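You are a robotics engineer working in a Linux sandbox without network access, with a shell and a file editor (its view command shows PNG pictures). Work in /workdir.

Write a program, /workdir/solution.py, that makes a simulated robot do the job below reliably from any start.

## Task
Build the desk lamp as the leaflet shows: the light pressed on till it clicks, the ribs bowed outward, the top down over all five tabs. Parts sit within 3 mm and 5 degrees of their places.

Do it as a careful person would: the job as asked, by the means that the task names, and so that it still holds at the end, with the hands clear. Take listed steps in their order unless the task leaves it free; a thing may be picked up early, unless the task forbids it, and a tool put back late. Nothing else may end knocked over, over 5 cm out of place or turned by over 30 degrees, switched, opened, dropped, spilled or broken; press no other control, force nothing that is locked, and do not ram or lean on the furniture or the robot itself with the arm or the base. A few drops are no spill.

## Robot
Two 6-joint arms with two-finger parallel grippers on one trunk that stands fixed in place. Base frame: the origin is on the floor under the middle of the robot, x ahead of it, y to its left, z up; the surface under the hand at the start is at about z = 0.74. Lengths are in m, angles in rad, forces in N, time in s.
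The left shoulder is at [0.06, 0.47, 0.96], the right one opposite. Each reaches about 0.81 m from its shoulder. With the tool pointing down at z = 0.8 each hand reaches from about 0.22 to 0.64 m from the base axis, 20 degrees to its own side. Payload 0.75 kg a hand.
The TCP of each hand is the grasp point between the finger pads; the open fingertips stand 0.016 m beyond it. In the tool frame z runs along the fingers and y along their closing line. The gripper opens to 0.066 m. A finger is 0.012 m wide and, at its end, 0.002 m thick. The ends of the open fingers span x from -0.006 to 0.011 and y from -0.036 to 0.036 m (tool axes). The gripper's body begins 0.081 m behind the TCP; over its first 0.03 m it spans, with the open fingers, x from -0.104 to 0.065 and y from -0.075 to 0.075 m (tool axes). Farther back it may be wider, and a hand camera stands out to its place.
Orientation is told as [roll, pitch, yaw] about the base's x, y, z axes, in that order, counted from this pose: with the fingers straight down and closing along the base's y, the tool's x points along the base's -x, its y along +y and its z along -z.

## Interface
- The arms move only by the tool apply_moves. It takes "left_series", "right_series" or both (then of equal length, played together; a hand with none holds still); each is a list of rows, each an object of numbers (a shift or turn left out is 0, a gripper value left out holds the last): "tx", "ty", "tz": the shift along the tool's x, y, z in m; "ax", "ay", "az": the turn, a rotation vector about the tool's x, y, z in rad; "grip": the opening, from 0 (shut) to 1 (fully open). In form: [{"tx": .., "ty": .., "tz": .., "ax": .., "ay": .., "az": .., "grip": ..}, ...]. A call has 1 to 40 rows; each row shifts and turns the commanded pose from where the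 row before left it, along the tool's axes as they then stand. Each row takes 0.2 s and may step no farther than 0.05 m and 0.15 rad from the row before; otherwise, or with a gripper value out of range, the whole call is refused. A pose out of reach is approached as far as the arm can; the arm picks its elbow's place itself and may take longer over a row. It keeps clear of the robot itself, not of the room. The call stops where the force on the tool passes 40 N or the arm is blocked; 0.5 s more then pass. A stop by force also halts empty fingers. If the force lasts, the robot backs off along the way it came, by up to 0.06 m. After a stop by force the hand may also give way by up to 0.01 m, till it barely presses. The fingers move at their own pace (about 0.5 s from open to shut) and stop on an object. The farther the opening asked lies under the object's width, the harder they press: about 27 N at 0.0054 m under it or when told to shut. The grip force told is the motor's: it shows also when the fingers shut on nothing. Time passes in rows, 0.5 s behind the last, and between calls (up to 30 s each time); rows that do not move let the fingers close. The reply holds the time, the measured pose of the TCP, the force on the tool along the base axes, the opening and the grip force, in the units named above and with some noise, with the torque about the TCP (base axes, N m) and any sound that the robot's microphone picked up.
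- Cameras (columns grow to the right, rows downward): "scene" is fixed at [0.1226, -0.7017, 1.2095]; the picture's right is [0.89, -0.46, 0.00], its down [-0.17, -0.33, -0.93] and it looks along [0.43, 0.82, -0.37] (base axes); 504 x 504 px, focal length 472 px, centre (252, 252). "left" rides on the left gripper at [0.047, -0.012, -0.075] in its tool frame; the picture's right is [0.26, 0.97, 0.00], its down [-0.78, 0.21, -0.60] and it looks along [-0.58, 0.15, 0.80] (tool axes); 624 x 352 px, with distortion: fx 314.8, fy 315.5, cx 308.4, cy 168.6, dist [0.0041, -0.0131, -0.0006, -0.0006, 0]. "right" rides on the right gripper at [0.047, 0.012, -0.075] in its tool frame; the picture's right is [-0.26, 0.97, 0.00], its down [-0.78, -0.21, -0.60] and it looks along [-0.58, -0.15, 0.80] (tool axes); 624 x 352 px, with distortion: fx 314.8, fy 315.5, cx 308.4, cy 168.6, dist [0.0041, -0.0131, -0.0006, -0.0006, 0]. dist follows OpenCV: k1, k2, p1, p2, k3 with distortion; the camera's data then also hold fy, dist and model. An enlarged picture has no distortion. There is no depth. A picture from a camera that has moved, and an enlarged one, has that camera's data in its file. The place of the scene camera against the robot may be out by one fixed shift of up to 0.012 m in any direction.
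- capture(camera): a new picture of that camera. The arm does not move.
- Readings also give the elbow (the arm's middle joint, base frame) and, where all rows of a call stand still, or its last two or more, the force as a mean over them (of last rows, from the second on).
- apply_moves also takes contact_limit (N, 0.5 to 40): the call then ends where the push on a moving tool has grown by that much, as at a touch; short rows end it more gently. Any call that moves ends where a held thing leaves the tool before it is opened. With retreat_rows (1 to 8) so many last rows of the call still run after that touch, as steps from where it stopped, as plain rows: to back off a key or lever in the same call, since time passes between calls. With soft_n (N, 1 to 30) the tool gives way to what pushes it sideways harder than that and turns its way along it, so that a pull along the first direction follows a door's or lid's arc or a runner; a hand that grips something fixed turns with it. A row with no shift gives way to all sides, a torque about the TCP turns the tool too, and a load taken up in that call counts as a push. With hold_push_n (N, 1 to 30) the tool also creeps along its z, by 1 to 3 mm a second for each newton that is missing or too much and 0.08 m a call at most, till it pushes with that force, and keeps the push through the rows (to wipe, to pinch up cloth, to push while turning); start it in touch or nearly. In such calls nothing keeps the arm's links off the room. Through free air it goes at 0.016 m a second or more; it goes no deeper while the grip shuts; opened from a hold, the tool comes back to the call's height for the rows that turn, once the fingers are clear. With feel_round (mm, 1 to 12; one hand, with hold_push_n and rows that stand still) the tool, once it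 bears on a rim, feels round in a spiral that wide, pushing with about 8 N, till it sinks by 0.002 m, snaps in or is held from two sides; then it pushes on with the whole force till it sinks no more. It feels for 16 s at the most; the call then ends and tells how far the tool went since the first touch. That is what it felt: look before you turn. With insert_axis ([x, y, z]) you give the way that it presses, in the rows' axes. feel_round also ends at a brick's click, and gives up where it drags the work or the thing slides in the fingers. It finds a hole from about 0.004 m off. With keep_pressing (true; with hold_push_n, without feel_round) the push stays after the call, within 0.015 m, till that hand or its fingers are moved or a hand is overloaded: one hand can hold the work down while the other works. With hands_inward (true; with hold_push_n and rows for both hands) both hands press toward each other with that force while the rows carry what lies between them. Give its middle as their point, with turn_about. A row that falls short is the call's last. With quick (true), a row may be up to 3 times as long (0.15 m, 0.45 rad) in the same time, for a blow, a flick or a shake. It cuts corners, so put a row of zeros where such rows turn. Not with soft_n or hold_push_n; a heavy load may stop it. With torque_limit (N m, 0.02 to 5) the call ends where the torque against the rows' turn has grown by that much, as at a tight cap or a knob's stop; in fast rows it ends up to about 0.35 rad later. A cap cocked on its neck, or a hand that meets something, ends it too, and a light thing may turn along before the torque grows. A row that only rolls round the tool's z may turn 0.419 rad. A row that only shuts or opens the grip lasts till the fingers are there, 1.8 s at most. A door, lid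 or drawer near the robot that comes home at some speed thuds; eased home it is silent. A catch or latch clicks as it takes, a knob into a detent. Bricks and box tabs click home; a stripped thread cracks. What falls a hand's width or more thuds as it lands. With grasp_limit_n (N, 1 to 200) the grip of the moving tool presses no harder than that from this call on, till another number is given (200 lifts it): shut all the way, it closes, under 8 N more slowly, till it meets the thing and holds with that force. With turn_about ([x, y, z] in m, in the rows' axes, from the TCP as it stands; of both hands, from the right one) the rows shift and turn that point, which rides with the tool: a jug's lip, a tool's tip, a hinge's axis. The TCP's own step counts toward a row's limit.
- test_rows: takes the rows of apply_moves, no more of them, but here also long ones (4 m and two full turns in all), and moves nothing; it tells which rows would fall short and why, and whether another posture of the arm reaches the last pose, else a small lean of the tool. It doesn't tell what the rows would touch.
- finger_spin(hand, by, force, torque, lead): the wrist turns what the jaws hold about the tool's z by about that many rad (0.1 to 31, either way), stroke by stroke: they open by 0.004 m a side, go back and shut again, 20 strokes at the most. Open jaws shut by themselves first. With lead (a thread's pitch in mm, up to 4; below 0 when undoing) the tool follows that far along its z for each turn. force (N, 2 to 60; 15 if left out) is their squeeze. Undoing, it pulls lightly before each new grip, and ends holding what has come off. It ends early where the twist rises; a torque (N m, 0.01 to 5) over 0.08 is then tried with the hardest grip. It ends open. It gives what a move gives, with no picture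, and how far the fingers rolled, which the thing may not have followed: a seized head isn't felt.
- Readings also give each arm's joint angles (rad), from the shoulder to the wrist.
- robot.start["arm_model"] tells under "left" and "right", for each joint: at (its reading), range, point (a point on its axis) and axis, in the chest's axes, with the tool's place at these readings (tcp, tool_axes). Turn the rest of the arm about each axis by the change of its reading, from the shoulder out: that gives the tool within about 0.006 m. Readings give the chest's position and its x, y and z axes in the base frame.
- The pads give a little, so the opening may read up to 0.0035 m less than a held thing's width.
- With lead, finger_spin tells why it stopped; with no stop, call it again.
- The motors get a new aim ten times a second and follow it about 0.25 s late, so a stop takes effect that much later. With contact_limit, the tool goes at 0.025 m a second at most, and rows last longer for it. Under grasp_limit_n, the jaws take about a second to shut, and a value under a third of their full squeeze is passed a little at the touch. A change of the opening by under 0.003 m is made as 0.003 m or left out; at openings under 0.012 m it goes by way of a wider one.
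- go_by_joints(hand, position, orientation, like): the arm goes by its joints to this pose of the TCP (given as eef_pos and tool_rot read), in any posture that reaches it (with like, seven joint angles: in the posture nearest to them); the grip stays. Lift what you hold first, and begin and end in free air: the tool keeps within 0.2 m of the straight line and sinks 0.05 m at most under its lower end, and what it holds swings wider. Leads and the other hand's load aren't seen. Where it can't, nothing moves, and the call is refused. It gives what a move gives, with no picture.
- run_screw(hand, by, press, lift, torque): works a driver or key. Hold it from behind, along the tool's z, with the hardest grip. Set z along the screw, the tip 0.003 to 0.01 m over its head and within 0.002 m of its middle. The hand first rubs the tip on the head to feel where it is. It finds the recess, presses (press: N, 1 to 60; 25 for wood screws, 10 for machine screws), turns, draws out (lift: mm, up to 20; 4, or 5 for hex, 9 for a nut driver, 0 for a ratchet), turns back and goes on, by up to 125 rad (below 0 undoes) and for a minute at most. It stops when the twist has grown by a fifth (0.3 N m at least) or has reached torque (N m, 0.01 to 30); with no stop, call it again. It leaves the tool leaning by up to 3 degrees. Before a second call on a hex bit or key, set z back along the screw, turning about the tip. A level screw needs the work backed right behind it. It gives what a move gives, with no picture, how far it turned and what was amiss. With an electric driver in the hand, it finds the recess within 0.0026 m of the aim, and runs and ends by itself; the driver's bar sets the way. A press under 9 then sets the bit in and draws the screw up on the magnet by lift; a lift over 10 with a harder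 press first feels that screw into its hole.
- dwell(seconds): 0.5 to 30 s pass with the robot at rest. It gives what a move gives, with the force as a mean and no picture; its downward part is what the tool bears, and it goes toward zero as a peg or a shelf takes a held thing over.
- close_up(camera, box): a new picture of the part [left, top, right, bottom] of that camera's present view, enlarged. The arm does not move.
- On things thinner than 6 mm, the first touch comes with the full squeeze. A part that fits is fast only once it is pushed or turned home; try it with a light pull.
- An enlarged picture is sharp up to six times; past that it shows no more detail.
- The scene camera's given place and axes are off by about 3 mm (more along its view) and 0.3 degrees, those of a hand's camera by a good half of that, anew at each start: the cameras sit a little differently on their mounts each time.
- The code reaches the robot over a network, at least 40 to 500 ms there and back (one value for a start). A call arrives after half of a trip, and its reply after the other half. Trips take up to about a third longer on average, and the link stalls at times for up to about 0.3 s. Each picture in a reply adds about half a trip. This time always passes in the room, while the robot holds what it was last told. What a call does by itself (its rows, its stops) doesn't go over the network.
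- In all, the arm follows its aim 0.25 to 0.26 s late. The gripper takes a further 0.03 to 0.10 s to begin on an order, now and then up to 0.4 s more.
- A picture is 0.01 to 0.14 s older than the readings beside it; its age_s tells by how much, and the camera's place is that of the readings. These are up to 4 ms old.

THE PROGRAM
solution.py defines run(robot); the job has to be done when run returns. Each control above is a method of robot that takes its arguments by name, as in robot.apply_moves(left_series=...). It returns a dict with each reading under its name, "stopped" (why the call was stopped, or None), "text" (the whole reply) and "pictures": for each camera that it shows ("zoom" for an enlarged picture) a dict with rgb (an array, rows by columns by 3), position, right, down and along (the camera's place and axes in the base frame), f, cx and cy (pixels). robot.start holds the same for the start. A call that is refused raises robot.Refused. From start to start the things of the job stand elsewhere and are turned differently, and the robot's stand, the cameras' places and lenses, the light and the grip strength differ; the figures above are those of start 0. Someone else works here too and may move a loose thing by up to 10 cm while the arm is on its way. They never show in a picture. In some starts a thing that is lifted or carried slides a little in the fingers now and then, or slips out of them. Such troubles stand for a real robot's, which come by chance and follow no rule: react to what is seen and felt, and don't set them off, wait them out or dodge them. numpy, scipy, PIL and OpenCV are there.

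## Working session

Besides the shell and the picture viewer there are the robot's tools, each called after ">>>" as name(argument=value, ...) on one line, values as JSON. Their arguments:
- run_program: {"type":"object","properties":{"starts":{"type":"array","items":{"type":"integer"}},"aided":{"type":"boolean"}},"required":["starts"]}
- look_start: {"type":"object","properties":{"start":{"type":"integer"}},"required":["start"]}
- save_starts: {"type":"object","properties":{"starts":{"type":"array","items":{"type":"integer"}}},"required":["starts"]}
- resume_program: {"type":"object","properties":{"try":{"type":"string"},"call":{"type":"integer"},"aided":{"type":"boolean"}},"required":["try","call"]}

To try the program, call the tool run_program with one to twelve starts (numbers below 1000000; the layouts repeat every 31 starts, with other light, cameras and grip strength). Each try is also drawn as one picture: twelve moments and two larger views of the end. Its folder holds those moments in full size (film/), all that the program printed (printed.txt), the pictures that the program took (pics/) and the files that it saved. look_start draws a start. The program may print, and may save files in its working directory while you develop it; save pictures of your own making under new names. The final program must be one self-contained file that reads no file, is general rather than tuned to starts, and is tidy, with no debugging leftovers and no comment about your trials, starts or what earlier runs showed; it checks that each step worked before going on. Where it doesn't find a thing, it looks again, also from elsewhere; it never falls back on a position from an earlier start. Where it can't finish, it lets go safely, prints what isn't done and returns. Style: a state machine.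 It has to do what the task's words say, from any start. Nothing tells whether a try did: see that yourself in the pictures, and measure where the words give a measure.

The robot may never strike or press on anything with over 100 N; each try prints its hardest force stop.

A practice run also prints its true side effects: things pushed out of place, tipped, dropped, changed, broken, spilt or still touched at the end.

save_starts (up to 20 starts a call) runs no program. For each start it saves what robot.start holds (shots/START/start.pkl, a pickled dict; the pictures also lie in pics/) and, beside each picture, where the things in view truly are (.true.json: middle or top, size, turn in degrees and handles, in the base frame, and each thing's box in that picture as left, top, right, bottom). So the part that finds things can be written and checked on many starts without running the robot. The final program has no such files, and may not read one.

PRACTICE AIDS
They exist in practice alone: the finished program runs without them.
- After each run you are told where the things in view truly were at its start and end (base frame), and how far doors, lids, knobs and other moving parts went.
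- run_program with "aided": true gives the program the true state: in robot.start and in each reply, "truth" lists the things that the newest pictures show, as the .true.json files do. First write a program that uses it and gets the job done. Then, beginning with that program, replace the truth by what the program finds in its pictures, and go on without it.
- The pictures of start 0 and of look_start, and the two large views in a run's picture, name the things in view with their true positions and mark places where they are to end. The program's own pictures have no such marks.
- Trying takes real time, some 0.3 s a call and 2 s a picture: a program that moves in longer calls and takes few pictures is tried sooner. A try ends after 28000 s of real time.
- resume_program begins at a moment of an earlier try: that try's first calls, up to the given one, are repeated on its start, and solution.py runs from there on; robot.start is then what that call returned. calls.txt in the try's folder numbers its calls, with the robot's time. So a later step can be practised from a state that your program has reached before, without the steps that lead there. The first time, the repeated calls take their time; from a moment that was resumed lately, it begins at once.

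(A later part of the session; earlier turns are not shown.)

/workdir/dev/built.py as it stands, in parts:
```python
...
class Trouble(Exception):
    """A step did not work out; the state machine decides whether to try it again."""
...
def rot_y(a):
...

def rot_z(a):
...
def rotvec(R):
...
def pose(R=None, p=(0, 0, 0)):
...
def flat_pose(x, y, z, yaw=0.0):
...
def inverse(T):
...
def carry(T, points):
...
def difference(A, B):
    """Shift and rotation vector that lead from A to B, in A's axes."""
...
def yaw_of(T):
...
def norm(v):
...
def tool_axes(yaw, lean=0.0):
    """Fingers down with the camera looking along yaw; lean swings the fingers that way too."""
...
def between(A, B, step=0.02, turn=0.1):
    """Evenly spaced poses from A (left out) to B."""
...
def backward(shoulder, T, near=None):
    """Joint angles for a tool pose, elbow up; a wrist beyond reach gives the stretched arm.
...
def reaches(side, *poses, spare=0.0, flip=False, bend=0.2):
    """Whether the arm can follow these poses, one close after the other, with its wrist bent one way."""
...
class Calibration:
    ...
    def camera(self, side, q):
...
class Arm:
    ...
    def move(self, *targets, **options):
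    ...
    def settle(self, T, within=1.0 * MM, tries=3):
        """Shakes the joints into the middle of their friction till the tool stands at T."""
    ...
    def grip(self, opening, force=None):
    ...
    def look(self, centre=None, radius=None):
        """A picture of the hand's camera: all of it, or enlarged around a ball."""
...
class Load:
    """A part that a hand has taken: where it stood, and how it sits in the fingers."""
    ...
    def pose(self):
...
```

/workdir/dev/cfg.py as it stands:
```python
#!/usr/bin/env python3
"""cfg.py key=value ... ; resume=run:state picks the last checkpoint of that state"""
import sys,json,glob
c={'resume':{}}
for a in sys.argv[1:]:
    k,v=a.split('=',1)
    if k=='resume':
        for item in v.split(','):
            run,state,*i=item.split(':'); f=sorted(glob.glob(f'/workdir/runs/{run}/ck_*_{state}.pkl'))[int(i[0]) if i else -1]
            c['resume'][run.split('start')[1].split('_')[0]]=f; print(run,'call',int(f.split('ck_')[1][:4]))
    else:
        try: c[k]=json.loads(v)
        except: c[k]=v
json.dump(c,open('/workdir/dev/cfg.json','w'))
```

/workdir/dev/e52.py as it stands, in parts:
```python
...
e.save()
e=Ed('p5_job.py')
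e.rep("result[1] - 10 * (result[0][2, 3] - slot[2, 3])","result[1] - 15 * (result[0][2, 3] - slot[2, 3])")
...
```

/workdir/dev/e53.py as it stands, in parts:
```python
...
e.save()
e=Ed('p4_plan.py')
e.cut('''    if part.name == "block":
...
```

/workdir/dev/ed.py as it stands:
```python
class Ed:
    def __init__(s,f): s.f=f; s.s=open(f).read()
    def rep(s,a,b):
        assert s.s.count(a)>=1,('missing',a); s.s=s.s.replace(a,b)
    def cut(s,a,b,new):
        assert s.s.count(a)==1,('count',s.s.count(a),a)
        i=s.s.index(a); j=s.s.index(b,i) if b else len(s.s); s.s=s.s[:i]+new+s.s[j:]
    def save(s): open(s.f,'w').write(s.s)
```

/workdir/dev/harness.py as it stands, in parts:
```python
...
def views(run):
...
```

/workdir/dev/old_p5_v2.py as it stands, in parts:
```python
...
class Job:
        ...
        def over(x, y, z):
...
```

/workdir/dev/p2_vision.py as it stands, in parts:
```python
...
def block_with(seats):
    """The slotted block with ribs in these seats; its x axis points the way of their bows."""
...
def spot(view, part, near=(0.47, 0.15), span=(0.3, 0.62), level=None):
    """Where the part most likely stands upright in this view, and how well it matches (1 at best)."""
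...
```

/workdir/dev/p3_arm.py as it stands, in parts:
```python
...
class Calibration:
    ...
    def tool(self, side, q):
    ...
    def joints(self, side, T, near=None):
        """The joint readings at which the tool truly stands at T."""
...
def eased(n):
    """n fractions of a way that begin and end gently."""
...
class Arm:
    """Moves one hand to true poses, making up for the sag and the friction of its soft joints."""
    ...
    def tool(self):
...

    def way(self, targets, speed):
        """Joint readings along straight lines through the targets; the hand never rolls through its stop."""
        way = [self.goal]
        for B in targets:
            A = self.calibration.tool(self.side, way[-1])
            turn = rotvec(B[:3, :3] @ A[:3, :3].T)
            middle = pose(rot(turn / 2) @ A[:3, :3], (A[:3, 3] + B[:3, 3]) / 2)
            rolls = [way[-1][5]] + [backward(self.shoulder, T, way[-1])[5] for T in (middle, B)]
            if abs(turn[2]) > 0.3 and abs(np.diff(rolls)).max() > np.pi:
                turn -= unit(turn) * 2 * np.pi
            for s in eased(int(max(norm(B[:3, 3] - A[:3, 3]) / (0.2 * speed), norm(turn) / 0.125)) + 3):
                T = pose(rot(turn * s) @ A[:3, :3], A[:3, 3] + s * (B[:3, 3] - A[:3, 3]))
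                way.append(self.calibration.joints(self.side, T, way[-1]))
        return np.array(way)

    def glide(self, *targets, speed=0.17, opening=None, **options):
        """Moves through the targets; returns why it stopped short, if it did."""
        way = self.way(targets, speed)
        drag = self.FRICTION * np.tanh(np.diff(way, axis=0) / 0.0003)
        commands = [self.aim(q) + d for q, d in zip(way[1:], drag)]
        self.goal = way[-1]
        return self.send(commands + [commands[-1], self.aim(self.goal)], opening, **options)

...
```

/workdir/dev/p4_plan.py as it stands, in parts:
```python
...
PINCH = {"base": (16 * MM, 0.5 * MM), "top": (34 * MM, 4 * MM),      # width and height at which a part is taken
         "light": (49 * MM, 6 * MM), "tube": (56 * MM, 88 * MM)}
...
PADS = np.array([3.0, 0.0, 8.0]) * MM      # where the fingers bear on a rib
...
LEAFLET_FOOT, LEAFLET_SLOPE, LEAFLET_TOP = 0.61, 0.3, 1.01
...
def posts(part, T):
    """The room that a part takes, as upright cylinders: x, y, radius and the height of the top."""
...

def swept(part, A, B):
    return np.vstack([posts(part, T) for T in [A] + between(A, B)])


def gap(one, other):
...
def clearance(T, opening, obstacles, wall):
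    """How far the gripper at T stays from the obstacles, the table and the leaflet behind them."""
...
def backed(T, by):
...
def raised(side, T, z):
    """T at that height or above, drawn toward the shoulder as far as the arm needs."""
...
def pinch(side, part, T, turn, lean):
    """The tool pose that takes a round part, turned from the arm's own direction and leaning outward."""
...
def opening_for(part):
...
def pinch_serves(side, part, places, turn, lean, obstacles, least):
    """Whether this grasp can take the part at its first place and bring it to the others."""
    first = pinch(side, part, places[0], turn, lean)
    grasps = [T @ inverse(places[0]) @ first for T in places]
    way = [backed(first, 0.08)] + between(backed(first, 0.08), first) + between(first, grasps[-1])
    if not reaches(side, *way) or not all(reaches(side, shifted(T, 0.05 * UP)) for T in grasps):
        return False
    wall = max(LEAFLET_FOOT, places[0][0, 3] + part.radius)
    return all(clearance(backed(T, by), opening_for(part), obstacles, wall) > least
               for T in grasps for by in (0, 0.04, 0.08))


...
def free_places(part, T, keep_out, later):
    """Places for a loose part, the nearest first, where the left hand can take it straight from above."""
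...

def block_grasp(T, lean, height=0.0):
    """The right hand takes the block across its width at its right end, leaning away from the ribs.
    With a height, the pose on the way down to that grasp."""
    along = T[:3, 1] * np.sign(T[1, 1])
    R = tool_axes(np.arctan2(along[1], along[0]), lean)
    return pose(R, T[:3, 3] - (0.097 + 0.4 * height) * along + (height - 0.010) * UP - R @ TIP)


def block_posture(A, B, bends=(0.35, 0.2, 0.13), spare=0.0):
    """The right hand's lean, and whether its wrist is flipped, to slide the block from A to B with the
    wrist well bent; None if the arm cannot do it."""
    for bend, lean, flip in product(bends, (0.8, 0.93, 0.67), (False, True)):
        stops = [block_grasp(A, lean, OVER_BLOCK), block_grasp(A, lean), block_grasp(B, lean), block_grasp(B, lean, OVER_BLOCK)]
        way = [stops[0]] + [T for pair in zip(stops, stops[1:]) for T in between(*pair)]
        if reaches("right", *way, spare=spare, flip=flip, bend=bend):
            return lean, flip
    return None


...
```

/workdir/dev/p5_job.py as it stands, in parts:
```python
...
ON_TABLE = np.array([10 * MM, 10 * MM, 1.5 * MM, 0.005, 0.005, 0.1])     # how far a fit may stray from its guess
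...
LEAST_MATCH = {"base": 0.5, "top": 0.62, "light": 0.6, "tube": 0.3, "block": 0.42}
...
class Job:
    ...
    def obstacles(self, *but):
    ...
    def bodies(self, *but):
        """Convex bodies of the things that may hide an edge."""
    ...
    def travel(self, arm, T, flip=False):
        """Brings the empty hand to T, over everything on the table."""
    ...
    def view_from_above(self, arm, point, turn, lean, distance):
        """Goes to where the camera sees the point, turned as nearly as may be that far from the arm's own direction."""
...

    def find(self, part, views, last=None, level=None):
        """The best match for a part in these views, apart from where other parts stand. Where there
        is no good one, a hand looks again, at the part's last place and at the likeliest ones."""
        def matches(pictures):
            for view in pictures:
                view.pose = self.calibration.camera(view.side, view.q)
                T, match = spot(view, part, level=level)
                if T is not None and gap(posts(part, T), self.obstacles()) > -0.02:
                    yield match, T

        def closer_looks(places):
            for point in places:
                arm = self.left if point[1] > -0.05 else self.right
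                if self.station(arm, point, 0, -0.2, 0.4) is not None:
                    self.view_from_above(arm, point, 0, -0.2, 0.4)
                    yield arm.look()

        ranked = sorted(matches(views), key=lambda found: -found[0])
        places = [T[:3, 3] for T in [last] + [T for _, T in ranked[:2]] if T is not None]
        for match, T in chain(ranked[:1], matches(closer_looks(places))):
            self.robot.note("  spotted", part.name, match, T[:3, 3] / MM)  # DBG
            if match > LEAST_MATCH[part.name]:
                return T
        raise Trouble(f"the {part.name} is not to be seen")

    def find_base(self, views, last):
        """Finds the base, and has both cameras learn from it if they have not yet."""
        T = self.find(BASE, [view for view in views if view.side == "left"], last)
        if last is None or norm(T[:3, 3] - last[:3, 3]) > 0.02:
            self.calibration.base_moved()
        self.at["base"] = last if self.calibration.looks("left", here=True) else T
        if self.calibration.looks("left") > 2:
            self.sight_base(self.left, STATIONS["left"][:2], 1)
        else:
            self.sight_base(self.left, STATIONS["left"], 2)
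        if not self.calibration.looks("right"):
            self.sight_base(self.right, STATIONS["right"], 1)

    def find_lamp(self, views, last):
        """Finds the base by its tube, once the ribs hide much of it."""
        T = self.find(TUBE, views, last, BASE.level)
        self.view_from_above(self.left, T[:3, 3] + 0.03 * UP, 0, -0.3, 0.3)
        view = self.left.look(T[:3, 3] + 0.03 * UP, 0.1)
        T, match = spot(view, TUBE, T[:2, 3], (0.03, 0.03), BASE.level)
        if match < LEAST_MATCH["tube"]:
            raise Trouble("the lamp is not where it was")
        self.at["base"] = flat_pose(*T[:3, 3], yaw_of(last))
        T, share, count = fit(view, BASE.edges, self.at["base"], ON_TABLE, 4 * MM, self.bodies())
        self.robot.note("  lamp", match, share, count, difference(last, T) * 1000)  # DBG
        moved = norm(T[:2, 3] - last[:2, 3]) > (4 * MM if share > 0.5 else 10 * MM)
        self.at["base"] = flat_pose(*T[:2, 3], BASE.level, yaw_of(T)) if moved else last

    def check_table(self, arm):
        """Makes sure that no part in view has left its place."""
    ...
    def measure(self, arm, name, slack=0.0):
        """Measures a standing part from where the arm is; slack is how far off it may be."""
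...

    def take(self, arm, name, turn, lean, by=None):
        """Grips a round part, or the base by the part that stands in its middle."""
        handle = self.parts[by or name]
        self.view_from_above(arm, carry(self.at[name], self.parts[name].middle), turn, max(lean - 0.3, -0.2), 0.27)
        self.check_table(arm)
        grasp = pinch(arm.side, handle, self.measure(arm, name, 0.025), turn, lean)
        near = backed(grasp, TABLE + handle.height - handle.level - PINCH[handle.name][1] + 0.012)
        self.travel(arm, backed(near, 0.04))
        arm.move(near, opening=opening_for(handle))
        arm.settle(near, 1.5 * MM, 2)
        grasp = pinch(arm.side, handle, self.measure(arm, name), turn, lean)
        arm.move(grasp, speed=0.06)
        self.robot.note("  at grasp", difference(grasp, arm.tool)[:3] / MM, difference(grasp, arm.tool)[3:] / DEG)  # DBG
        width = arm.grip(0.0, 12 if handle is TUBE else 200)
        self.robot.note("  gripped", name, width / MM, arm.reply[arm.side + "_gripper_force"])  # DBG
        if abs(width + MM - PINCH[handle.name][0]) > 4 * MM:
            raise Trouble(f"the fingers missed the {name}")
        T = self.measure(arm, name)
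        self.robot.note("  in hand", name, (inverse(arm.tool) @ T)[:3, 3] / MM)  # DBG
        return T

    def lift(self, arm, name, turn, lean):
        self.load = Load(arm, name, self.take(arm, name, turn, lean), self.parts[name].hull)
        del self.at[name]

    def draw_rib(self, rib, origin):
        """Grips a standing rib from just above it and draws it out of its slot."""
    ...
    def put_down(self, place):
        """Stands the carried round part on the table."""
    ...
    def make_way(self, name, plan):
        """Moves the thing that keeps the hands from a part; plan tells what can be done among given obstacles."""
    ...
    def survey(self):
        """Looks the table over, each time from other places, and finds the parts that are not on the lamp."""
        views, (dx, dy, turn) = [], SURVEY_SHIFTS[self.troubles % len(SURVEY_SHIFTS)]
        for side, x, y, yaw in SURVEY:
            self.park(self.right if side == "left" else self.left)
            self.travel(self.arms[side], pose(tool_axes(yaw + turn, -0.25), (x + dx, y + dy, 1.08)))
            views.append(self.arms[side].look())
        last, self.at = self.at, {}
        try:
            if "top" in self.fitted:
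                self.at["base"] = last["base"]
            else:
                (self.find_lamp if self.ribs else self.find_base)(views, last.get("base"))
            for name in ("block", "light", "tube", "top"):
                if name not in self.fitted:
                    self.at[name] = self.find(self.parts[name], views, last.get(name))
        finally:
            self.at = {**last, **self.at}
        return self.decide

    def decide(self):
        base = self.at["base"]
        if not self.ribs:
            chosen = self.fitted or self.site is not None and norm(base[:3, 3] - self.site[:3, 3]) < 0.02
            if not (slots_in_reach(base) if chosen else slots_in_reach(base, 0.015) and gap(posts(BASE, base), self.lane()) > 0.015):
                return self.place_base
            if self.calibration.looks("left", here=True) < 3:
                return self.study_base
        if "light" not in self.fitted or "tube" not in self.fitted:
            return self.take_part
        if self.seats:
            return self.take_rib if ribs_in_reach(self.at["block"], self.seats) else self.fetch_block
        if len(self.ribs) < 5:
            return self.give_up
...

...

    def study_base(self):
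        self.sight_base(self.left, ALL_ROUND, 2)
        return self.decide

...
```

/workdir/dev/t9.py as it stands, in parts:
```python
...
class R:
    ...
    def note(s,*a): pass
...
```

```bash
cd /workdir/dev; cat > e54.py <<'EOF'
from ed import Ed
e=Ed('p4_plan.py')
e.rep('''def block_grasp(''','''def tube_grasp(lean, roll, way):
    """A grasp across the fallen tube near its end, in its frame: the fingers lean along it and are rolled round it."""
    R = rot_y(roll) @ tool_axes(way * np.pi / 2, way * lean)
    return pose(R, (0, -0.033, 0) - R @ PADS)


def plan_righting(T, obstacles):
    """Which arm takes the fallen tube with which grasp, and where it stands it up; None if neither can."""
    wall = max(LEAFLET_FOOT, carry(T @ LYING, TUBE.hull)[:, 0].max())
    places = [place for place, _ in zip(free_places(TUBE, T, obstacles, obstacles), range(30))][::5]
    for least, lean, roll, side, end, way in product((0.012, 0.006), (0.8, 0.6, 0.4, 0.2, 0.0), (0.0, 0.35, -0.35),
                                                     SHOULDER, (0.0, np.pi), (1, -1)):
        lying, grasp = T @ flat_pose(0, 0, 0, end), tube_grasp(lean, roll, way)
        first = lying @ grasp
        if not reaches(side, first) or min(clearance(backed(first, by), Arm.OPENING, obstacles, wall) for by in (0, 0.04, 0.08)) < least:
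            continue
        for place, turn in product(places, (0, 0.5, -0.5, 1, -1, 1.5, -1.5, 2, -2, 2.5, -2.5, 3)):
            place = place @ flat_pose(0, 0, 0, yaw_of(lying) + turn)
            last = place @ inverse(LYING) @ grasp
            stops = [backed(first, 0.08), first, raised(side, first, 0.92), raised(side, last, 0.92), last, backed(last, 0.09)]
            if (reaches(side, last) and min(clearance(B, Arm.OPENING, obstacles, LEAFLET_FOOT) for B in stops[-2:]) > least
                    and reaches(side, *through(stops), bend=0.3)):
                return side, lying, grasp, place
    return None


def block_grasp(''')
e.rep('''        way = [stops[0]] + [T for pair in zip(stops, stops[1:]) for T in between(*pair)]
        if reaches("right", *way,''','''        if reaches("right", *through(stops),''')
e.rep('''def swept(part, A, B):
    return np.vstack([posts(part, T) for T in [A] + between(A, B)])''','''def through(stops):
    return stops[:1] + [T for pair in zip(stops, stops[1:]) for T in between(*pair)]


def swept(part, A, B):
    return np.vstack([posts(part, T) for T in through([A, B])])''')
e.rep('''    way = [backed(first, 0.08)] + between(backed(first, 0.08), first) + between(first, grasps[-1])
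    if not reaches(side, *way) or''','''    way = through([backed(first, 0.08), first, grasps[-1]])
    if not reaches(side, *way) or''')
e.save()
e=Ed('p5_job.py')
e.rep('''    def find(self, part, views, last=None, level=None):
        """The best match for a part in these views, apart from where other parts stand. Where there
        is no good one, a hand looks again, at the part's last place and at the likeliest ones."""
        def matches(pictures):
            for view in pictures:
                view.pose = self.calibration.camera(view.side, view.q)
                T, match = spot(view, part, level=level)
                if T is not None and gap(posts(part, T), self.obstacles()) > -0.02:
                    yield match, T

        def closer_looks(places):
            for point in places:
                arm = self.left if point[1] > -0.05 else self.right
''','''    def arm_for(self, point):
        return self.left if point[1] > -0.05 else self.right

    def find(self, models, views, last=None, level=None):
        """The best match for a part's models in these views, apart from where other parts stand. Where
        there is no good one, a hand looks again, at the part's last place and at the likeliest ones."""
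        name = models[0].name

        def matches(pictures):
            for view in pictures:
                view.pose = self.calibration.camera(view.side, view.q)
                for part in models:
                    T, match = spot(view, part, level=level)
                    if T is not None and gap(posts(part, T), self.obstacles()) > -0.02:
                        yield match, T

        def closer_looks(places):
            for point in places:
                arm = self.arm_for(point)
''')
e.rep('''"  spotted", part.name, match''','''"  spotted", name, match''')
e.rep('''            if match > LEAST_MATCH[part.name]:
                return T
        raise Trouble(f"the {part.name} is not to be seen")
''','''            if match > LEAST_MATCH[name]:
                return T
        raise Trouble(f"the {name} is not to be seen")

    def find_tube(self, views, last):
        """Finds the tube, and tells from above it whether it stands or has fallen over."""
        point = self.find([TUBE, FALLEN_TUBE], views, last)[:3, 3]
        arm = self.arm_for(point)
        self.view_from_above(arm, point, 0, -0.2, 0.32)
        view = arm.look(point, 0.12)
        for part in (TUBE, FALLEN_TUBE):
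            T, _ = spot(view, part, point[:2], (0.06, 0.06))
            self.robot.note("  tube", part is TUBE, T is not None and fit(view, part.edges, T, ON_TABLE, 5 * MM, self.bodies())[1:])  # DBG
            if T is not None and fit(view, part.edges, T, ON_TABLE, 5 * MM, self.bodies())[1] > 0.45:
                self.parts["tube"] = part
                return T
        raise Trouble("the tube neither stands nor lies on the table")
''')
e.rep("self.find(BASE, [","self.find([BASE], [")
e.rep("self.find(TUBE, views, last, BASE.level)","self.find([TUBE], views, last, BASE.level)")
e.rep('''            for name in ("block", "light", "tube", "top"):
                if name not in self.fitted:
                    self.at[name] = self.find(self.parts[name], views, last.get(name))
''','''            for name in ("block", "light", "top"):
                if name not in self.fitted:
                    self.at[name] = self.find([self.parts[name]], views, last.get(name))
            if "tube" not in self.fitted:
                self.at["tube"] = self.find_tube(views, last.get("tube"))
''')
e.rep('''        base = self.at["base"]
        if not self.ribs:
            chosen''','''        base = self.at["base"]
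        if self.parts["tube"] is FALLEN_TUBE:
            return self.right_tube
        if not self.ribs:
            chosen''')
e.cut('''    def take(self, arm, name''','''    def lift(''','''    def take(self, arm, name, turn, lean, by=None):
        """Grips a round part, or the base by the part that stands in its middle."""
        handle = self.parts[by or name]
        self.view_from_above(arm, carry(self.at[name], self.parts[name].middle), turn, max(lean - 0.3, -0.2), 0.27)
        back = TABLE + handle.height - handle.level - PINCH[handle.name][1] + 0.012
        return self.close_in(arm, name, handle, lambda T: pinch(arm.side, handle, T, turn, lean), back)

    def close_in(self, arm, name, handle, grasp_for, back):
        """Measures a part from above and again from just behind its grasp, and grips it; returns its pose then."""
        self.check_table(arm)
        near = backed(grasp_for(self.measure(arm, name, 0.025)), back)
        self.travel(arm, backed(near, 0.04))
        arm.move(near, opening=opening_for(handle))
        arm.settle(near, 1.5 * MM, 2)
        grasp = grasp_for(self.measure(arm, name))
        arm.move(grasp, speed=0.06)
        self.robot.note("  at grasp", difference(grasp, arm.tool)[:3] / MM, difference(grasp, arm.tool)[3:] / DEG)  # DBG
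        width = arm.grip(0.0, 12 if handle is TUBE else 200)
        self.robot.note("  gripped", name, width / MM, arm.reply[arm.side + "_gripper_force"])  # DBG
        if abs(width + MM - PINCH[handle.name][0]) > 4 * MM:
            raise Trouble(f"the fingers missed the {name}")
        T = self.measure(arm, name)
        self.robot.note("  in hand", name, (inverse(arm.tool) @ T)[:3, 3] / MM)  # DBG
        return T

''')
e.rep('''    def study_base(self):''','''    def right_tube(self):
        """Takes the fallen tube near one end, turns it upright and stands it on a free place."""
        def plan(obstacles):
            return plan_righting(self.at["tube"], obstacles)

        chosen = plan(self.obstacles("tube"))
        if chosen is None:
            return self.make_way("tube", plan)
        side, self.at["tube"], grasp, place = chosen
        arm = self.arms[side]
        self.robot.note("  righting", side, (inverse(self.at["tube"]) @ self.at["tube"] @ grasp)[:3, 2], place[:3, 3] / MM)  # DBG
        self.view_from_above(arm, self.at["tube"][:3, 3], 0, -0.2, 0.3)
        lying = self.close_in(arm, "tube", TUBE, lambda T: T @ grasp, 0.05)
        self.parts["tube"], self.load = TUBE, Load(arm, "tube", lying @ LYING, TUBE.hull)
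        del self.at["tube"]
        self.put_down(place)
        return self.survey

    def study_base(self):''')
e.save()
EOF
python3 e54.py; cat > t41.py <<'EOF'
import sys; sys.path.insert(0,'/workdir/dev')
from p5_job import *
import time
np.set_printoptions(suppress=True,linewidth=220,precision=2)
rng=np.random.default_rng(1); bad=0; ts=[]
base=flat_pose(0.43,0.27,BASE.level); blk=block_with(range(5))
for i in range(120):
    obst=np.vstack([posts(BASE,base),[(0.43,0.27,0.03,0.792)],posts(blk,flat_pose(0.47,-0.2,0.76,np.pi)),posts(TOP,flat_pose(0.55,0.48,0.746))])
    while True:
        T=flat_pose(rng.uniform(0.27,0.66),rng.uniform(-0.1,0.55),0.768,rng.uniform(0,np.pi))
        if gap(posts(FALLEN_TUBE,T),obst)>-0.004: break
    t0=time.time(); r=plan_righting(T,obst); ts.append(time.time()-t0)
    if r is None: print('none',T[:2,3],yaw_of(T)/DEG,'%.3f'%gap(posts(FALLEN_TUBE,T),obst))
    elif i<12: print(T[:2,3],int(yaw_of(T)/DEG),r[0],r[2][:3,2],r[3][:2,3])
print(np.percentile(ts,[50,90,100]))
EOF
python3 t41.py
```

```text
[0.64 0.1 ] 76 left [ 0.    0.72 -0.7 ] [0.48 0.12]
[0.59 0.17] 98 left [ 0.    0.72 -0.7 ] [0.56 0.25]
[0.28 0.39] 96 left [-0.    0.72 -0.7 ] [0.33 0.35]
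[0.4  0.41] 54 left [ 0.24  0.72 -0.65] [0.41 0.4 ]
[ 0.45 -0.01] 72 left [ 0.    0.72 -0.7 ] [0.41 0.05]
[0.35 0.07] 135 left [ 0.    0.72 -0.7 ] [0.36 0.07]
[0.65 0.37] 97 left [-0.24  0.72 -0.65] [0.56 0.35]
[0.38 0.  ] 174 left [ 0.    0.72 -0.7 ] [0.36 0.03]
[ 0.47 -0.02] 112 left [-0.34  0.   -0.94] [0.41 0.05]
[0.57 0.3 ] 165 left [ 0.    0.56 -0.83] [0.56 0.3 ]
[0.29 0.24] 82 left [ 0.    0.56 -0.83] [0.28 0.25]
[0.29 0.32] 153 left [ 0.    0.72 -0.7 ] [0.31 0.3 ]
none [0.58 0.02] 144.4255490042154 0.061
none [ 0.65 -0.  ] 86.79822987588058 0.104
none [ 0.59 -0.06] 148.58780641084005 0.034
none [ 0.6  -0.02] 132.0462829932666 0.048
none [ 0.62 -0.09] 54.63160678791193 0.057
none [0.66 0.07] 152.82801393466895 0.153
none [ 0.59 -0.06] 16.738558679201102 0.061
none [ 0.56 -0.02] 145.14280824714425 0.019
none [0.59 0.02] 112.85063974305965 0.069
none [ 0.59 -0.07] 148.96712949465785 0.034
[0.09 0.77 1.68]
```

```bash
cd /workdir/dev; sed -i 's/(0.8, 0.6, 0.4, 0.2, 0.0), (0.0, 0.35, -0.35),/(0.8, 0.95, 0.6, 0.4, 0.2, 0.0), (0.0, 0.3, -0.3, 0.5, -0.5),/' p4_plan.py; python3 t41.py | tail -n +13; cat > t42.py <<'EOF'
import sys; sys.path.insert(0,'/workdir/dev')
from p5_job import *
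blk=block_with(range(5))
obst=np.vstack([posts(BASE,flat_pose(0.43,0.27,BASE.level)),posts(blk,flat_pose(0.47,-0.2,0.76,np.pi))])
for x,y,yaw in ((0.58,0.02,144),(0.65,0,87),(0.59,-0.06,148),(0.56,-0.02,145),(0.59,0.02,113)):
    T=flat_pose(x,y,0.768,yaw*DEG); wall = max(LEAFLET_FOOT, carry(T @ LYING, TUBE.hull)[:, 0].max()); out=[]
    for lean, roll, side, end, way in product((0.8, 0.95,0.6, 0.4, 0.2, 0.0), (0.0, 0.3, -0.3,0.5,-0.5),SHOULDER, (0.0, np.pi), (1, -1)):
        first=T@flat_pose(0,0,0,end)@tube_grasp(lean,roll,way)
        if reaches(side,first): out.append((round(min(clearance(backed(first, by), Arm.OPENING, obst, wall) for by in (0, 0.04, 0.08))*1000),side,lean,roll))
    print(x,y,len(out),sorted(out)[-3:])
EOF
python3 t42.py
```

```text
none [ 0.59 -0.06] 148.58780641084005 0.034
none [ 0.6  -0.02] 132.0462829932666 0.048
none [ 0.62 -0.09] 54.63160678791193 0.057
none [0.66 0.07] 152.82801393466895 0.153
none [ 0.56 -0.02] 145.14280824714425 0.019
none [ 0.59 -0.07] 148.96712949465785 0.034
[0.1  0.85 3.12]
0.58 0.02 28 [(15, 'left', 0.0, 0.5), (15, 'left', 0.2, 0.5), (15, 'left', 0.2, 0.5)]
0.65 0 4 [(14, 'left', 0.8, -0.5), (14, 'left', 0.95, -0.5), (15, 'left', 0.8, -0.5)]
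0.59 -0.06 34 [(-20, 'right', 0.8, 0.5), (-10, 'right', 0.4, 0.3), (-7, 'right', 0.6, 0.5)]
0.56 -0.02 34 [(-25, 'right', 0.4, -0.5), (-25, 'right', 0.6, 0.5), (-20, 'right', 0.2, -0.5)]
0.59 0.02 23 [(15, 'left', 0.4, -0.5), (15, 'left', 0.4, -0.5), (15, 'left', 0.6, -0.5)]
```

```bash
cd /workdir/dev; ./cfg.py resume=049_start61:survey:2 stop=take_rib; cat ../solution.py | head -20
```

```text
049_start61 call 144
import sys; sys.path.insert(0,'/workdir/dev')
import harness, p5_job
def run(robot): harness.main(robot,p5_job.Job)
```

>>> resume_program(try="049_start61", call=144)

```text
start 61: the program ran to its end; ended at 300 s after 52 calls; force stops 0; side effects: lamp shade is still touched; picture: runs/051_start61/film.png
truly, at the start (base frame, m): lamp base middle [0.409, 0.266, 0.756], turned 90.0 degrees; shade tube middle [0.549, 0.186, 0.795], turned -28.0 degrees; plywood rib middle [0.476, -0.022, 0.816], turned 160.0 degrees; plywood rib middle [0.461, -0.065, 0.816], turned 160.0 degrees; plywood rib middle [0.445, -0.109, 0.816], turned 160.0 degrees; plywood rib middle [0.43, -0.152, 0.816], turned 160.0 degrees; plywood rib middle [0.415, -0.195, 0.816], turned 160.0 degrees; lamp top middle [0.547, 0.502, 0.753], turned 128.0 degrees; puck light middle [0.365, 0.058, 0.753], turned -165.0 degrees; slotted block middle [0.452, -0.111, 0.75], turned -110.0 degrees
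truly, at the end (base frame, m): lamp base middle [0.388, 0.353, 0.756], turned 91.0 degrees; shade tube middle [0.615, 0.389, 0.994], turned 173.0 degrees; plywood rib middle [0.476, -0.022, 0.816], turned 160.0 degrees; plywood rib middle [0.461, -0.065, 0.816], turned 160.0 degrees; plywood rib middle [0.445, -0.109, 0.816], turned 160.0 degrees; plywood rib middle [0.43, -0.152, 0.816], turned 160.0 degrees; plywood rib middle [0.415, -0.195, 0.816], turned 160.0 degrees; lamp top middle [0.556, 0.498, 0.753], turned 142.0 degrees; puck light middle [0.388, 0.353, 0.778], turned -106.0 degrees; leaflet middle [0.749, 0.236, 0.873], turned -89.0 degrees
right_tube: the left arm fell short: out of reach
recover: the left arm fell short: out of reach
recover: the left arm fell short: out of reach
recover: the left arm fell short: out of reach
recover: the left arm fell short: out of reach
recover: the left arm fell short: out of reach
recover: the left arm fell short: out of reach
give_up: the left arm fell short: out of reach
Not done: the tube is not on the lamp, the top is not on the lamp, 5 of the ribs are not in the base
```

```bash
cd /workdir; sed -n 1,34p runs/051_start61/notes.txt | cut -c1-260
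```

```text
144|222 resumed (np.float64(0.0003236067977499433), '/workdir/runs/049_start61/ck_0144_survey.pkl') /workdir/runs/051_start61
144|222 == survey real 0
158|236   spotted base 0.893 [398.0 359.0 765.0]
161|240   sight left 0.750 0.899 232 d [0.21 0.29 -0.05] tilt 0.157 rise 0.315
164|244   sight left 0.964 0.884 191 d [0.07 0.10 0.06] tilt 0.258 rise 0.603
164|244   spotted block 0.738 [468.0 -110.0 760.0]
164|244   spotted top 1.000 [556.7 510.3 746.0]
164|244   spotted tube 0.735 [623.6 341.3 768.0]
168|263   tube True (0.041666666666666664, 6)
168|263   tube False (0.9357142857142857, 131)
168|263 == decide real 67
168|263 == right_tube real 67
168|263   righting left [0.00 0.72 -0.70] [555.0 325.0 740.0]
172|266   measure tube 0.853 [0.96 0.95] 133 d [2.2 -0.9 3.4] tilt 0.040
177|277    settle left [-0.1 0.7 -1.7] [-0.19 0.36 0.17] trim [0.0 -2.2 2.0 0.0 0.0 0.0]
178|277   measure tube 0.431 [0.97 0.96] 115 d [-1.16 0.27 0.87] tilt 0.055
179|280   at grasp [-0.33 1.28 -1.09] [-0.39 0.26 0.51]
180|281   gripped tube 55.4 9.8
181|281   measure tube 0.047 [0.77] 89 d [-0.75 -0.80 0.80] tilt 0.255
181|281   in hand tube [-20.2 -0.3 33.1]
181|281   bring at 0.857
182|286   >> None | left hand out of reach, approached as far as the arm can: row 20 (row 20: joint 2 at its end (1 is at the shoulder); short by 0.003 m and 0.105 rad) / the left forearm leant on something, up to 34 N / hardest press of base, trunk or arm so 
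182|286 !! TROUBLE right_tube the left arm fell short: out of reach
182|286 == recover real 98
182|286   bring at 0.956
183|287   >> None | the left forearm leant on something, up to 35 N / hardest press of base, trunk or arm so far: 35 N
184|289   >> None | left hand out of reach, approached as far as the arm can: row 9 (row 9: joint 4 at its end (1 is at the shoulder); short by 0.002 m and 0.105 rad) / the left forearm leant on something, up to 6 N / hardest press of base, trunk or arm so far
184|289 !! TROUBLE recover the left arm fell short: out of reach
184|289 == recover real 102
184|289   bring at 0.966
185|290   >> None | hardest press of base, trunk or arm so far: 35 N
186|292   >> None | left hand out of reach, approached as far as the arm can: row 4 (row 4: joint 4 at its end (1 is at the shoulder); short by 0.007 m and 0.07 rad) / hardest press of base, trunk or arm so far: 35 N
186|292 !! TROUBLE recover the left arm fell short: out of reach
186|292 == recover real 107
```

```bash
cd /workdir/dev; cat > t43.py <<'EOF'
import sys; sys.path.insert(0,'/workdir/dev')
from p5_job import *
import harness,pickle,glob
np.set_printoptions(suppress=True,linewidth=220,precision=2)
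def load(f):
    u=pickle.Unpickler(open(f,'rb')); u.persistent_load=lambda i:None
    return u.load()[0]
job=load(glob.glob('/workdir/runs/051_start61/ck_*right_tube.pkl')[0])
side,lying,grasp,place=plan_righting(job.at['tube'],job.obstacles('tube'))
first=lying@grasp; last=place@inverse(LYING)@grasp
print(grasp,last)
q=None
for T in through([first,raised(side,first,0.857),raised(side,last,0.857),last])[::3]:
    q=backward(SHOULDER[side],T,q); print(q,T[:3,3],T[:3,3]-T[:3,2]*HAND)
log,_=harness.views('051_start61')
for n,name,k,r,tag in log:
    if n in (181,182): print(n,r['text'][:1500])
EOF
python3 t43.py; ls ../runs/051_start61/film
```

```text
[[-0.   -1.    0.   -0.  ]
 [-0.7   0.    0.72 -0.04]
 [-0.72  0.   -0.7   0.01]
 [ 0.    0.    0.    1.  ]] [[ 0.09  0.99  0.09  0.55]
 [ 0.71 -0.13  0.69  0.32]
 [ 0.7  -0.   -0.72  0.83]
 [ 0.    0.    0.    1.  ]]
[ 0.07  0.87  1.39 -1.04  0.92  1.96] [0.61 0.37 0.78] [0.56 0.5  0.92]
[ 0.07  0.77  1.4  -0.99  0.97  1.86] [0.61 0.37 0.82] [0.56 0.5  0.96]
[ 0.04  0.69  1.39 -0.83  0.99  1.72] [0.61 0.37 0.86] [0.56 0.49 1.01]
[-0.07  0.65  1.35 -0.47  0.98  1.49] [0.6  0.36 0.86] [0.56 0.44 1.04]
[-0.19  0.66  1.28 -0.13  1.06  1.28] [0.59 0.35 0.86] [0.56 0.38 1.05]
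[-0.31  0.7   1.2   0.17  1.2   1.13] [0.58 0.34 0.86] [0.56 0.31 1.05]
[-0.42  0.77  1.11  0.41  1.37  1.06] [0.57 0.33 0.86] [0.55 0.25 1.04]
[-0.52  0.87  1.02  0.62  1.55  1.04] [0.56 0.32 0.86] [0.54 0.2  1.01]
[-0.55  0.95  1.    0.69  1.57  1.02] [0.55 0.32 0.83] [0.54 0.18 0.98]
181 0.99 times; it has an f, cx and cy of its own
182 time_s: 286.1
left_eef_pos: [0.609, 0.3967, 0.9055]
left_tool_rot: [-2.653, -0.656, 1.651]
left_wrist_force: [-2.0, 2.0, 8.8]
left_moment: [0.13, 0.01, -0.05]
left_grip_width: 0.0554
left_gripper_force: 9.7
left_joint angles: [-0.059, 1.157, 0.0, 1.466, 2.536, 1.948, -2.19]
left_elbow: [0.358, 0.488, 1.026]
left hand out of reach, approached as far as the arm can: row 20 (row 20: joint 2 at its end (1 is at the shoulder); short by 0.003 m and 0.105 rad)
right_eef_pos: [0.3025, -0.4518, 1.0315]
right_tool_rot: [-0.014, 0.054, 0.058]
right_wrist_force: [1.3, 0.1, 0.2]
right_moment: [0.02, 0.02, -0.03]
right_grip_width: 0.066
right_gripper_force: 0.0
right_joint angles: [0.086, -0.34, 0.0, 2.018, -0.012, 1.52, 0.028]
right_elbow: [0.0159, -0.4741, 1.263]
left joints allow a turn about the tool's z of: [0.873, -5.236]
the left forearm leant on something, up to 34 N
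chest position: [-0.0006, -0.0003, 0.9601]
chest axes: [[1.0, 0.0, 0.0007], [0.0, 1.0, 0.0004], [-0.0007, -0.0004, 1.0]]
hardest press of base, trunk or arm so far: 34 N
00_0s.png
01_16s.png
02_32s.png
03_67s.png
04_84s.png
05_102s.png
06_124s.png
07_148s.png
08_178s.png
09_209s.png
10_260s.png
11_300s.png
```

View /workdir/runs/051_start61/film.png

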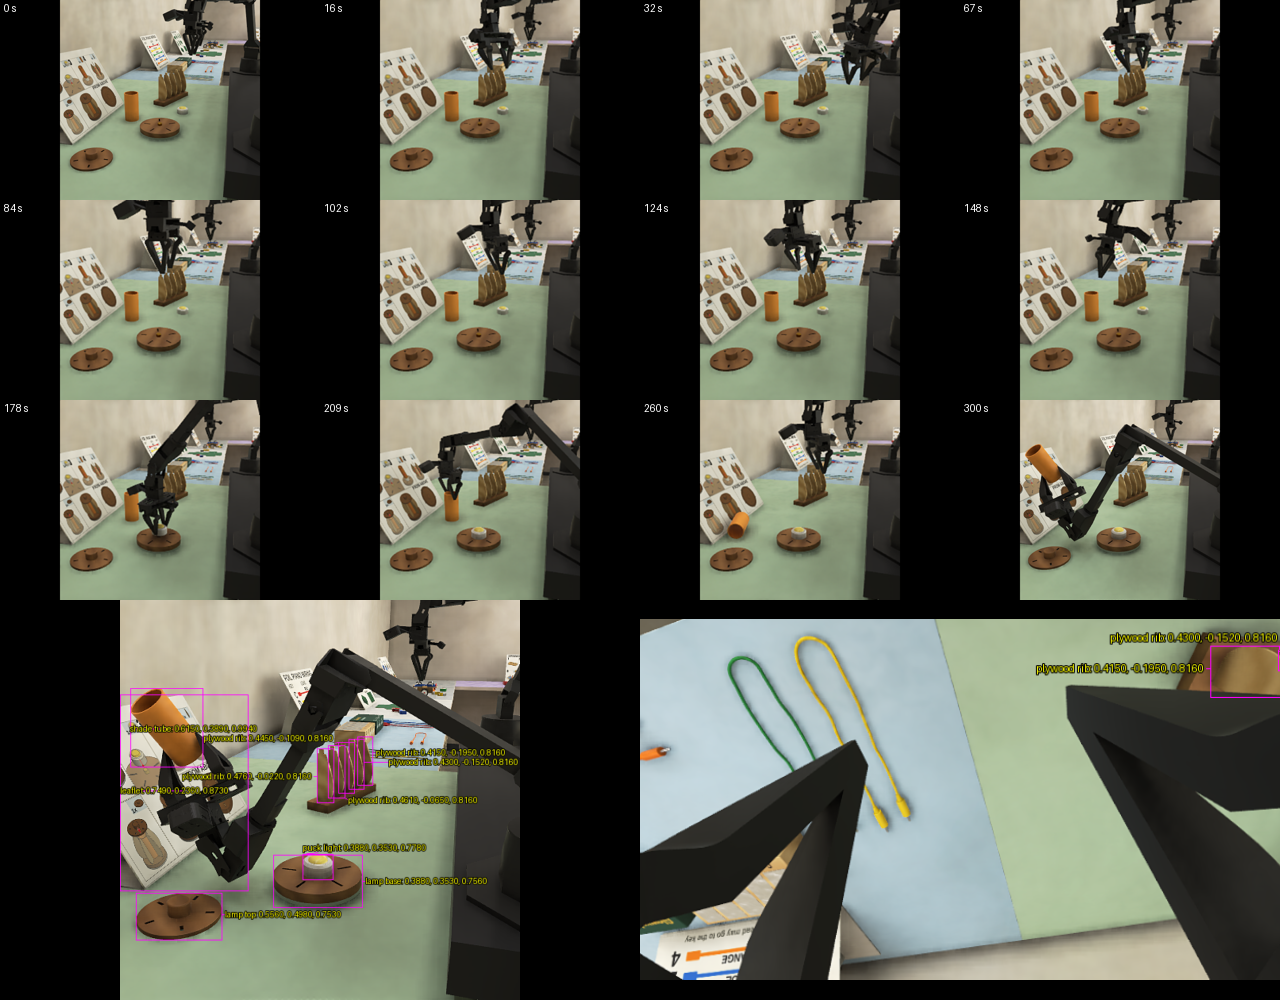

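```bash
cd /workdir/dev; cat > e55.py <<'EOF'
from ed import Ed
e=Ed('p3_arm.py')
e.cut('    def way(self, targets, speed):','    def glide(','''    def leg(self, q, B, speed, spin=0.0):
        """Joint readings along the straight line from q to B, with this further turn about the upright."""
        A, way = self.calibration.tool(self.side, q), [q]
        shift, turn = B[:3, 3] - A[:3, 3], rotvec(B[:3, :3] @ A[:3, :3].T)
        for s in eased(int(max(norm(shift) / (0.2 * speed), norm(turn + spin * UP) / 0.125)) + 3):
            T = pose(rot_z(spin * s) @ rot(turn * s) @ A[:3, :3], A[:3, 3] + s * shift)
            way.append(self.calibration.joints(self.side, T, way[-1]))
        return np.array(way)

    def way(self, targets, speed):
        """Joint readings along straight lines through the targets; the hand never rolls through its stop."""
        way = self.goal[None]
        for B in targets:
            leg = self.leg(way[-1], B, speed)
            jump = max(np.diff(leg[:, 5]), key=abs)
            if abs(jump) > 1.7 * np.pi:
                leg = self.leg(way[-1], B, speed, -np.copysign(2 * np.pi, jump))
            way = np.vstack([way, leg[1:]])
        return way

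''')
e.save()
EOF
python3 e55.py; cat > t44.py <<'EOF'
import sys; sys.path.insert(0,'/workdir/dev')
from p5_job import *
import harness,pickle,glob
np.set_printoptions(suppress=True,linewidth=220,precision=2)
def load(f):
    u=pickle.Unpickler(open(f,'rb')); u.persistent_load=lambda i:None
    return u.load()[0]
job=load(glob.glob('/workdir/runs/051_start61/ck_*right_tube.pkl')[0])
for arm in (job.left,job.right):
  for a,b in ((2.4,-2.6),(-2.6,2.4),(0.3,-1)):
    p=arm.shoulder*(1,1,0)+(0.4,0,0.95)
    arm.goal=backward(arm.shoulder,pose(tool_axes(a),p)); w=arm.way([pose(tool_axes(b),p)],0.1); print(len(w),w[::5,5],abs(np.diff(w,axis=0)).max())
EOF
python3 t44.py
```

```text
43 [-2.4  -1.83 -1.19 -0.56  0.06  0.66  1.25  1.86  2.47] 0.12855597209359937
44 [ 2.6   2.06  1.47  0.88  0.29 -0.32 -0.93 -1.55 -2.16] 0.12404659221040393
14 [-0.3   0.21  0.77] 0.11299814802557695
43 [-2.4  -1.82 -1.2  -0.59  0.    0.6   1.2   1.81  2.43] 0.12880020333621944
44 [ 2.6   2.03  1.41  0.82  0.23 -0.37 -0.97 -1.59 -2.2 ] 0.12780263221228605
13 [-0.3   0.24  0.83] 0.12141864985874457
```

>>> resume_program(try="049_start61", call=144)

```text
start 61: the program ran to its end; ended at 426 s after 119 calls; force stops 0; side effects: none; picture: runs/052_start61/film.png
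truly, at the start (base frame, m): lamp base middle [0.409, 0.266, 0.756], turned 90.0 degrees; shade tube middle [0.549, 0.186, 0.795], turned -28.0 degrees; plywood rib middle [0.476, -0.022, 0.816], turned 160.0 degrees; plywood rib middle [0.461, -0.065, 0.816], turned 160.0 degrees; plywood rib middle [0.445, -0.109, 0.816], turned 160.0 degrees; plywood rib middle [0.43, -0.152, 0.816], turned 160.0 degrees; plywood rib middle [0.415, -0.195, 0.816], turned 160.0 degrees; lamp top middle [0.547, 0.502, 0.753], turned 128.0 degrees; puck light middle [0.365, 0.058, 0.753], turned -165.0 degrees; slotted block middle [0.452, -0.111, 0.75], turned -110.0 degrees
truly, at the end (base frame, m): lamp base middle [0.388, 0.353, 0.756], turned 91.0 degrees; shade tube middle [0.388, 0.353, 0.82], turned -149.0 degrees; plywood rib middle [0.41, 0.17, 0.816], turned 161.0 degrees; plywood rib middle [0.395, 0.127, 0.816], turned 161.0 degrees; plywood rib middle [0.38, 0.083, 0.816], turned 161.0 degrees; plywood rib middle [0.365, 0.04, 0.816], turned 161.0 degrees; plywood rib middle [0.35, -0.004, 0.816], turned 161.0 degrees; lamp top middle [0.547, 0.502, 0.753], turned 128.0 degrees; slotted block middle [0.387, 0.081, 0.75], turned -109.0 degrees
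```

```bash
cd /workdir/dev; ./cfg.py; sed -n 10,40p ../runs/052_start61/notes.txt | grep -v settle | cut -c1-120
```

```text
168|264   tube False (0.9357142857142857, 131)
168|264 == decide real 63
168|264 == right_tube real 63
168|264   righting left [0.00 0.72 -0.70] [555.0 325.0 740.0]
172|268   measure tube 0.853 [0.96 0.94] 132 d [2.1 -0.6 3.4] tilt 0.013
179|280   measure tube 0.477 [0.95 0.92] 113 d [-1.26 -0.12 0.92] tilt 0.018
180|283   at grasp [0.95 1.01 -1.29] [-0.36 0.23 0.25]
181|284   gripped tube 55.4 9.6
182|284   measure tube 0.012 [0.89] 115 d [0.11 -0.66 0.82] tilt 0.371
182|284   in hand tube [-21.6 -0.3 33.3]
182|284   bring at 0.857
188|298 == survey real 105
203|314   spotted base 0.929 [398.0 358.0 765.0]
206|318   sight left 0.786 0.950 245 d [0.02 -0.04 -0.08] tilt 0.166 rise 0.246
209|322   sight left 1.000 0.894 193 d [0.36 0.05 0.20] tilt 0.226 rise 0.637
209|322   spotted block 0.736 [468.0 -110.7 760.0]
209|322   spotted top 1.000 [557.3 511.0 746.0]
209|322   spotted tube 0.824 [578.2 336.2 768.0]
212|350   tube True (0.9305555555555556, 134)
212|350 == decide real 187
212|350 == take_part real 187
216|353   measure tube 0.766 [0.98 0.97] 141 d [1.2 -0.2 2.2] tilt 0.450
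221|360   measure tube 0.500 [0.98 0.98] 103 d [-0.3 -0.5 2.1] tilt 0.353
222|363   at grasp [0.1 -0.0 1.9] [0.10 0.05 0.01]
223|364   gripped tube 55.4 10.0
224|364   measure tube 0.484 [0.91 0.89] 112 d [-0.1 -0.0 2.2] tilt 0.388
224|364   in hand tube [2.6 0.2 102.1]
224|364 == set_round real 207
```

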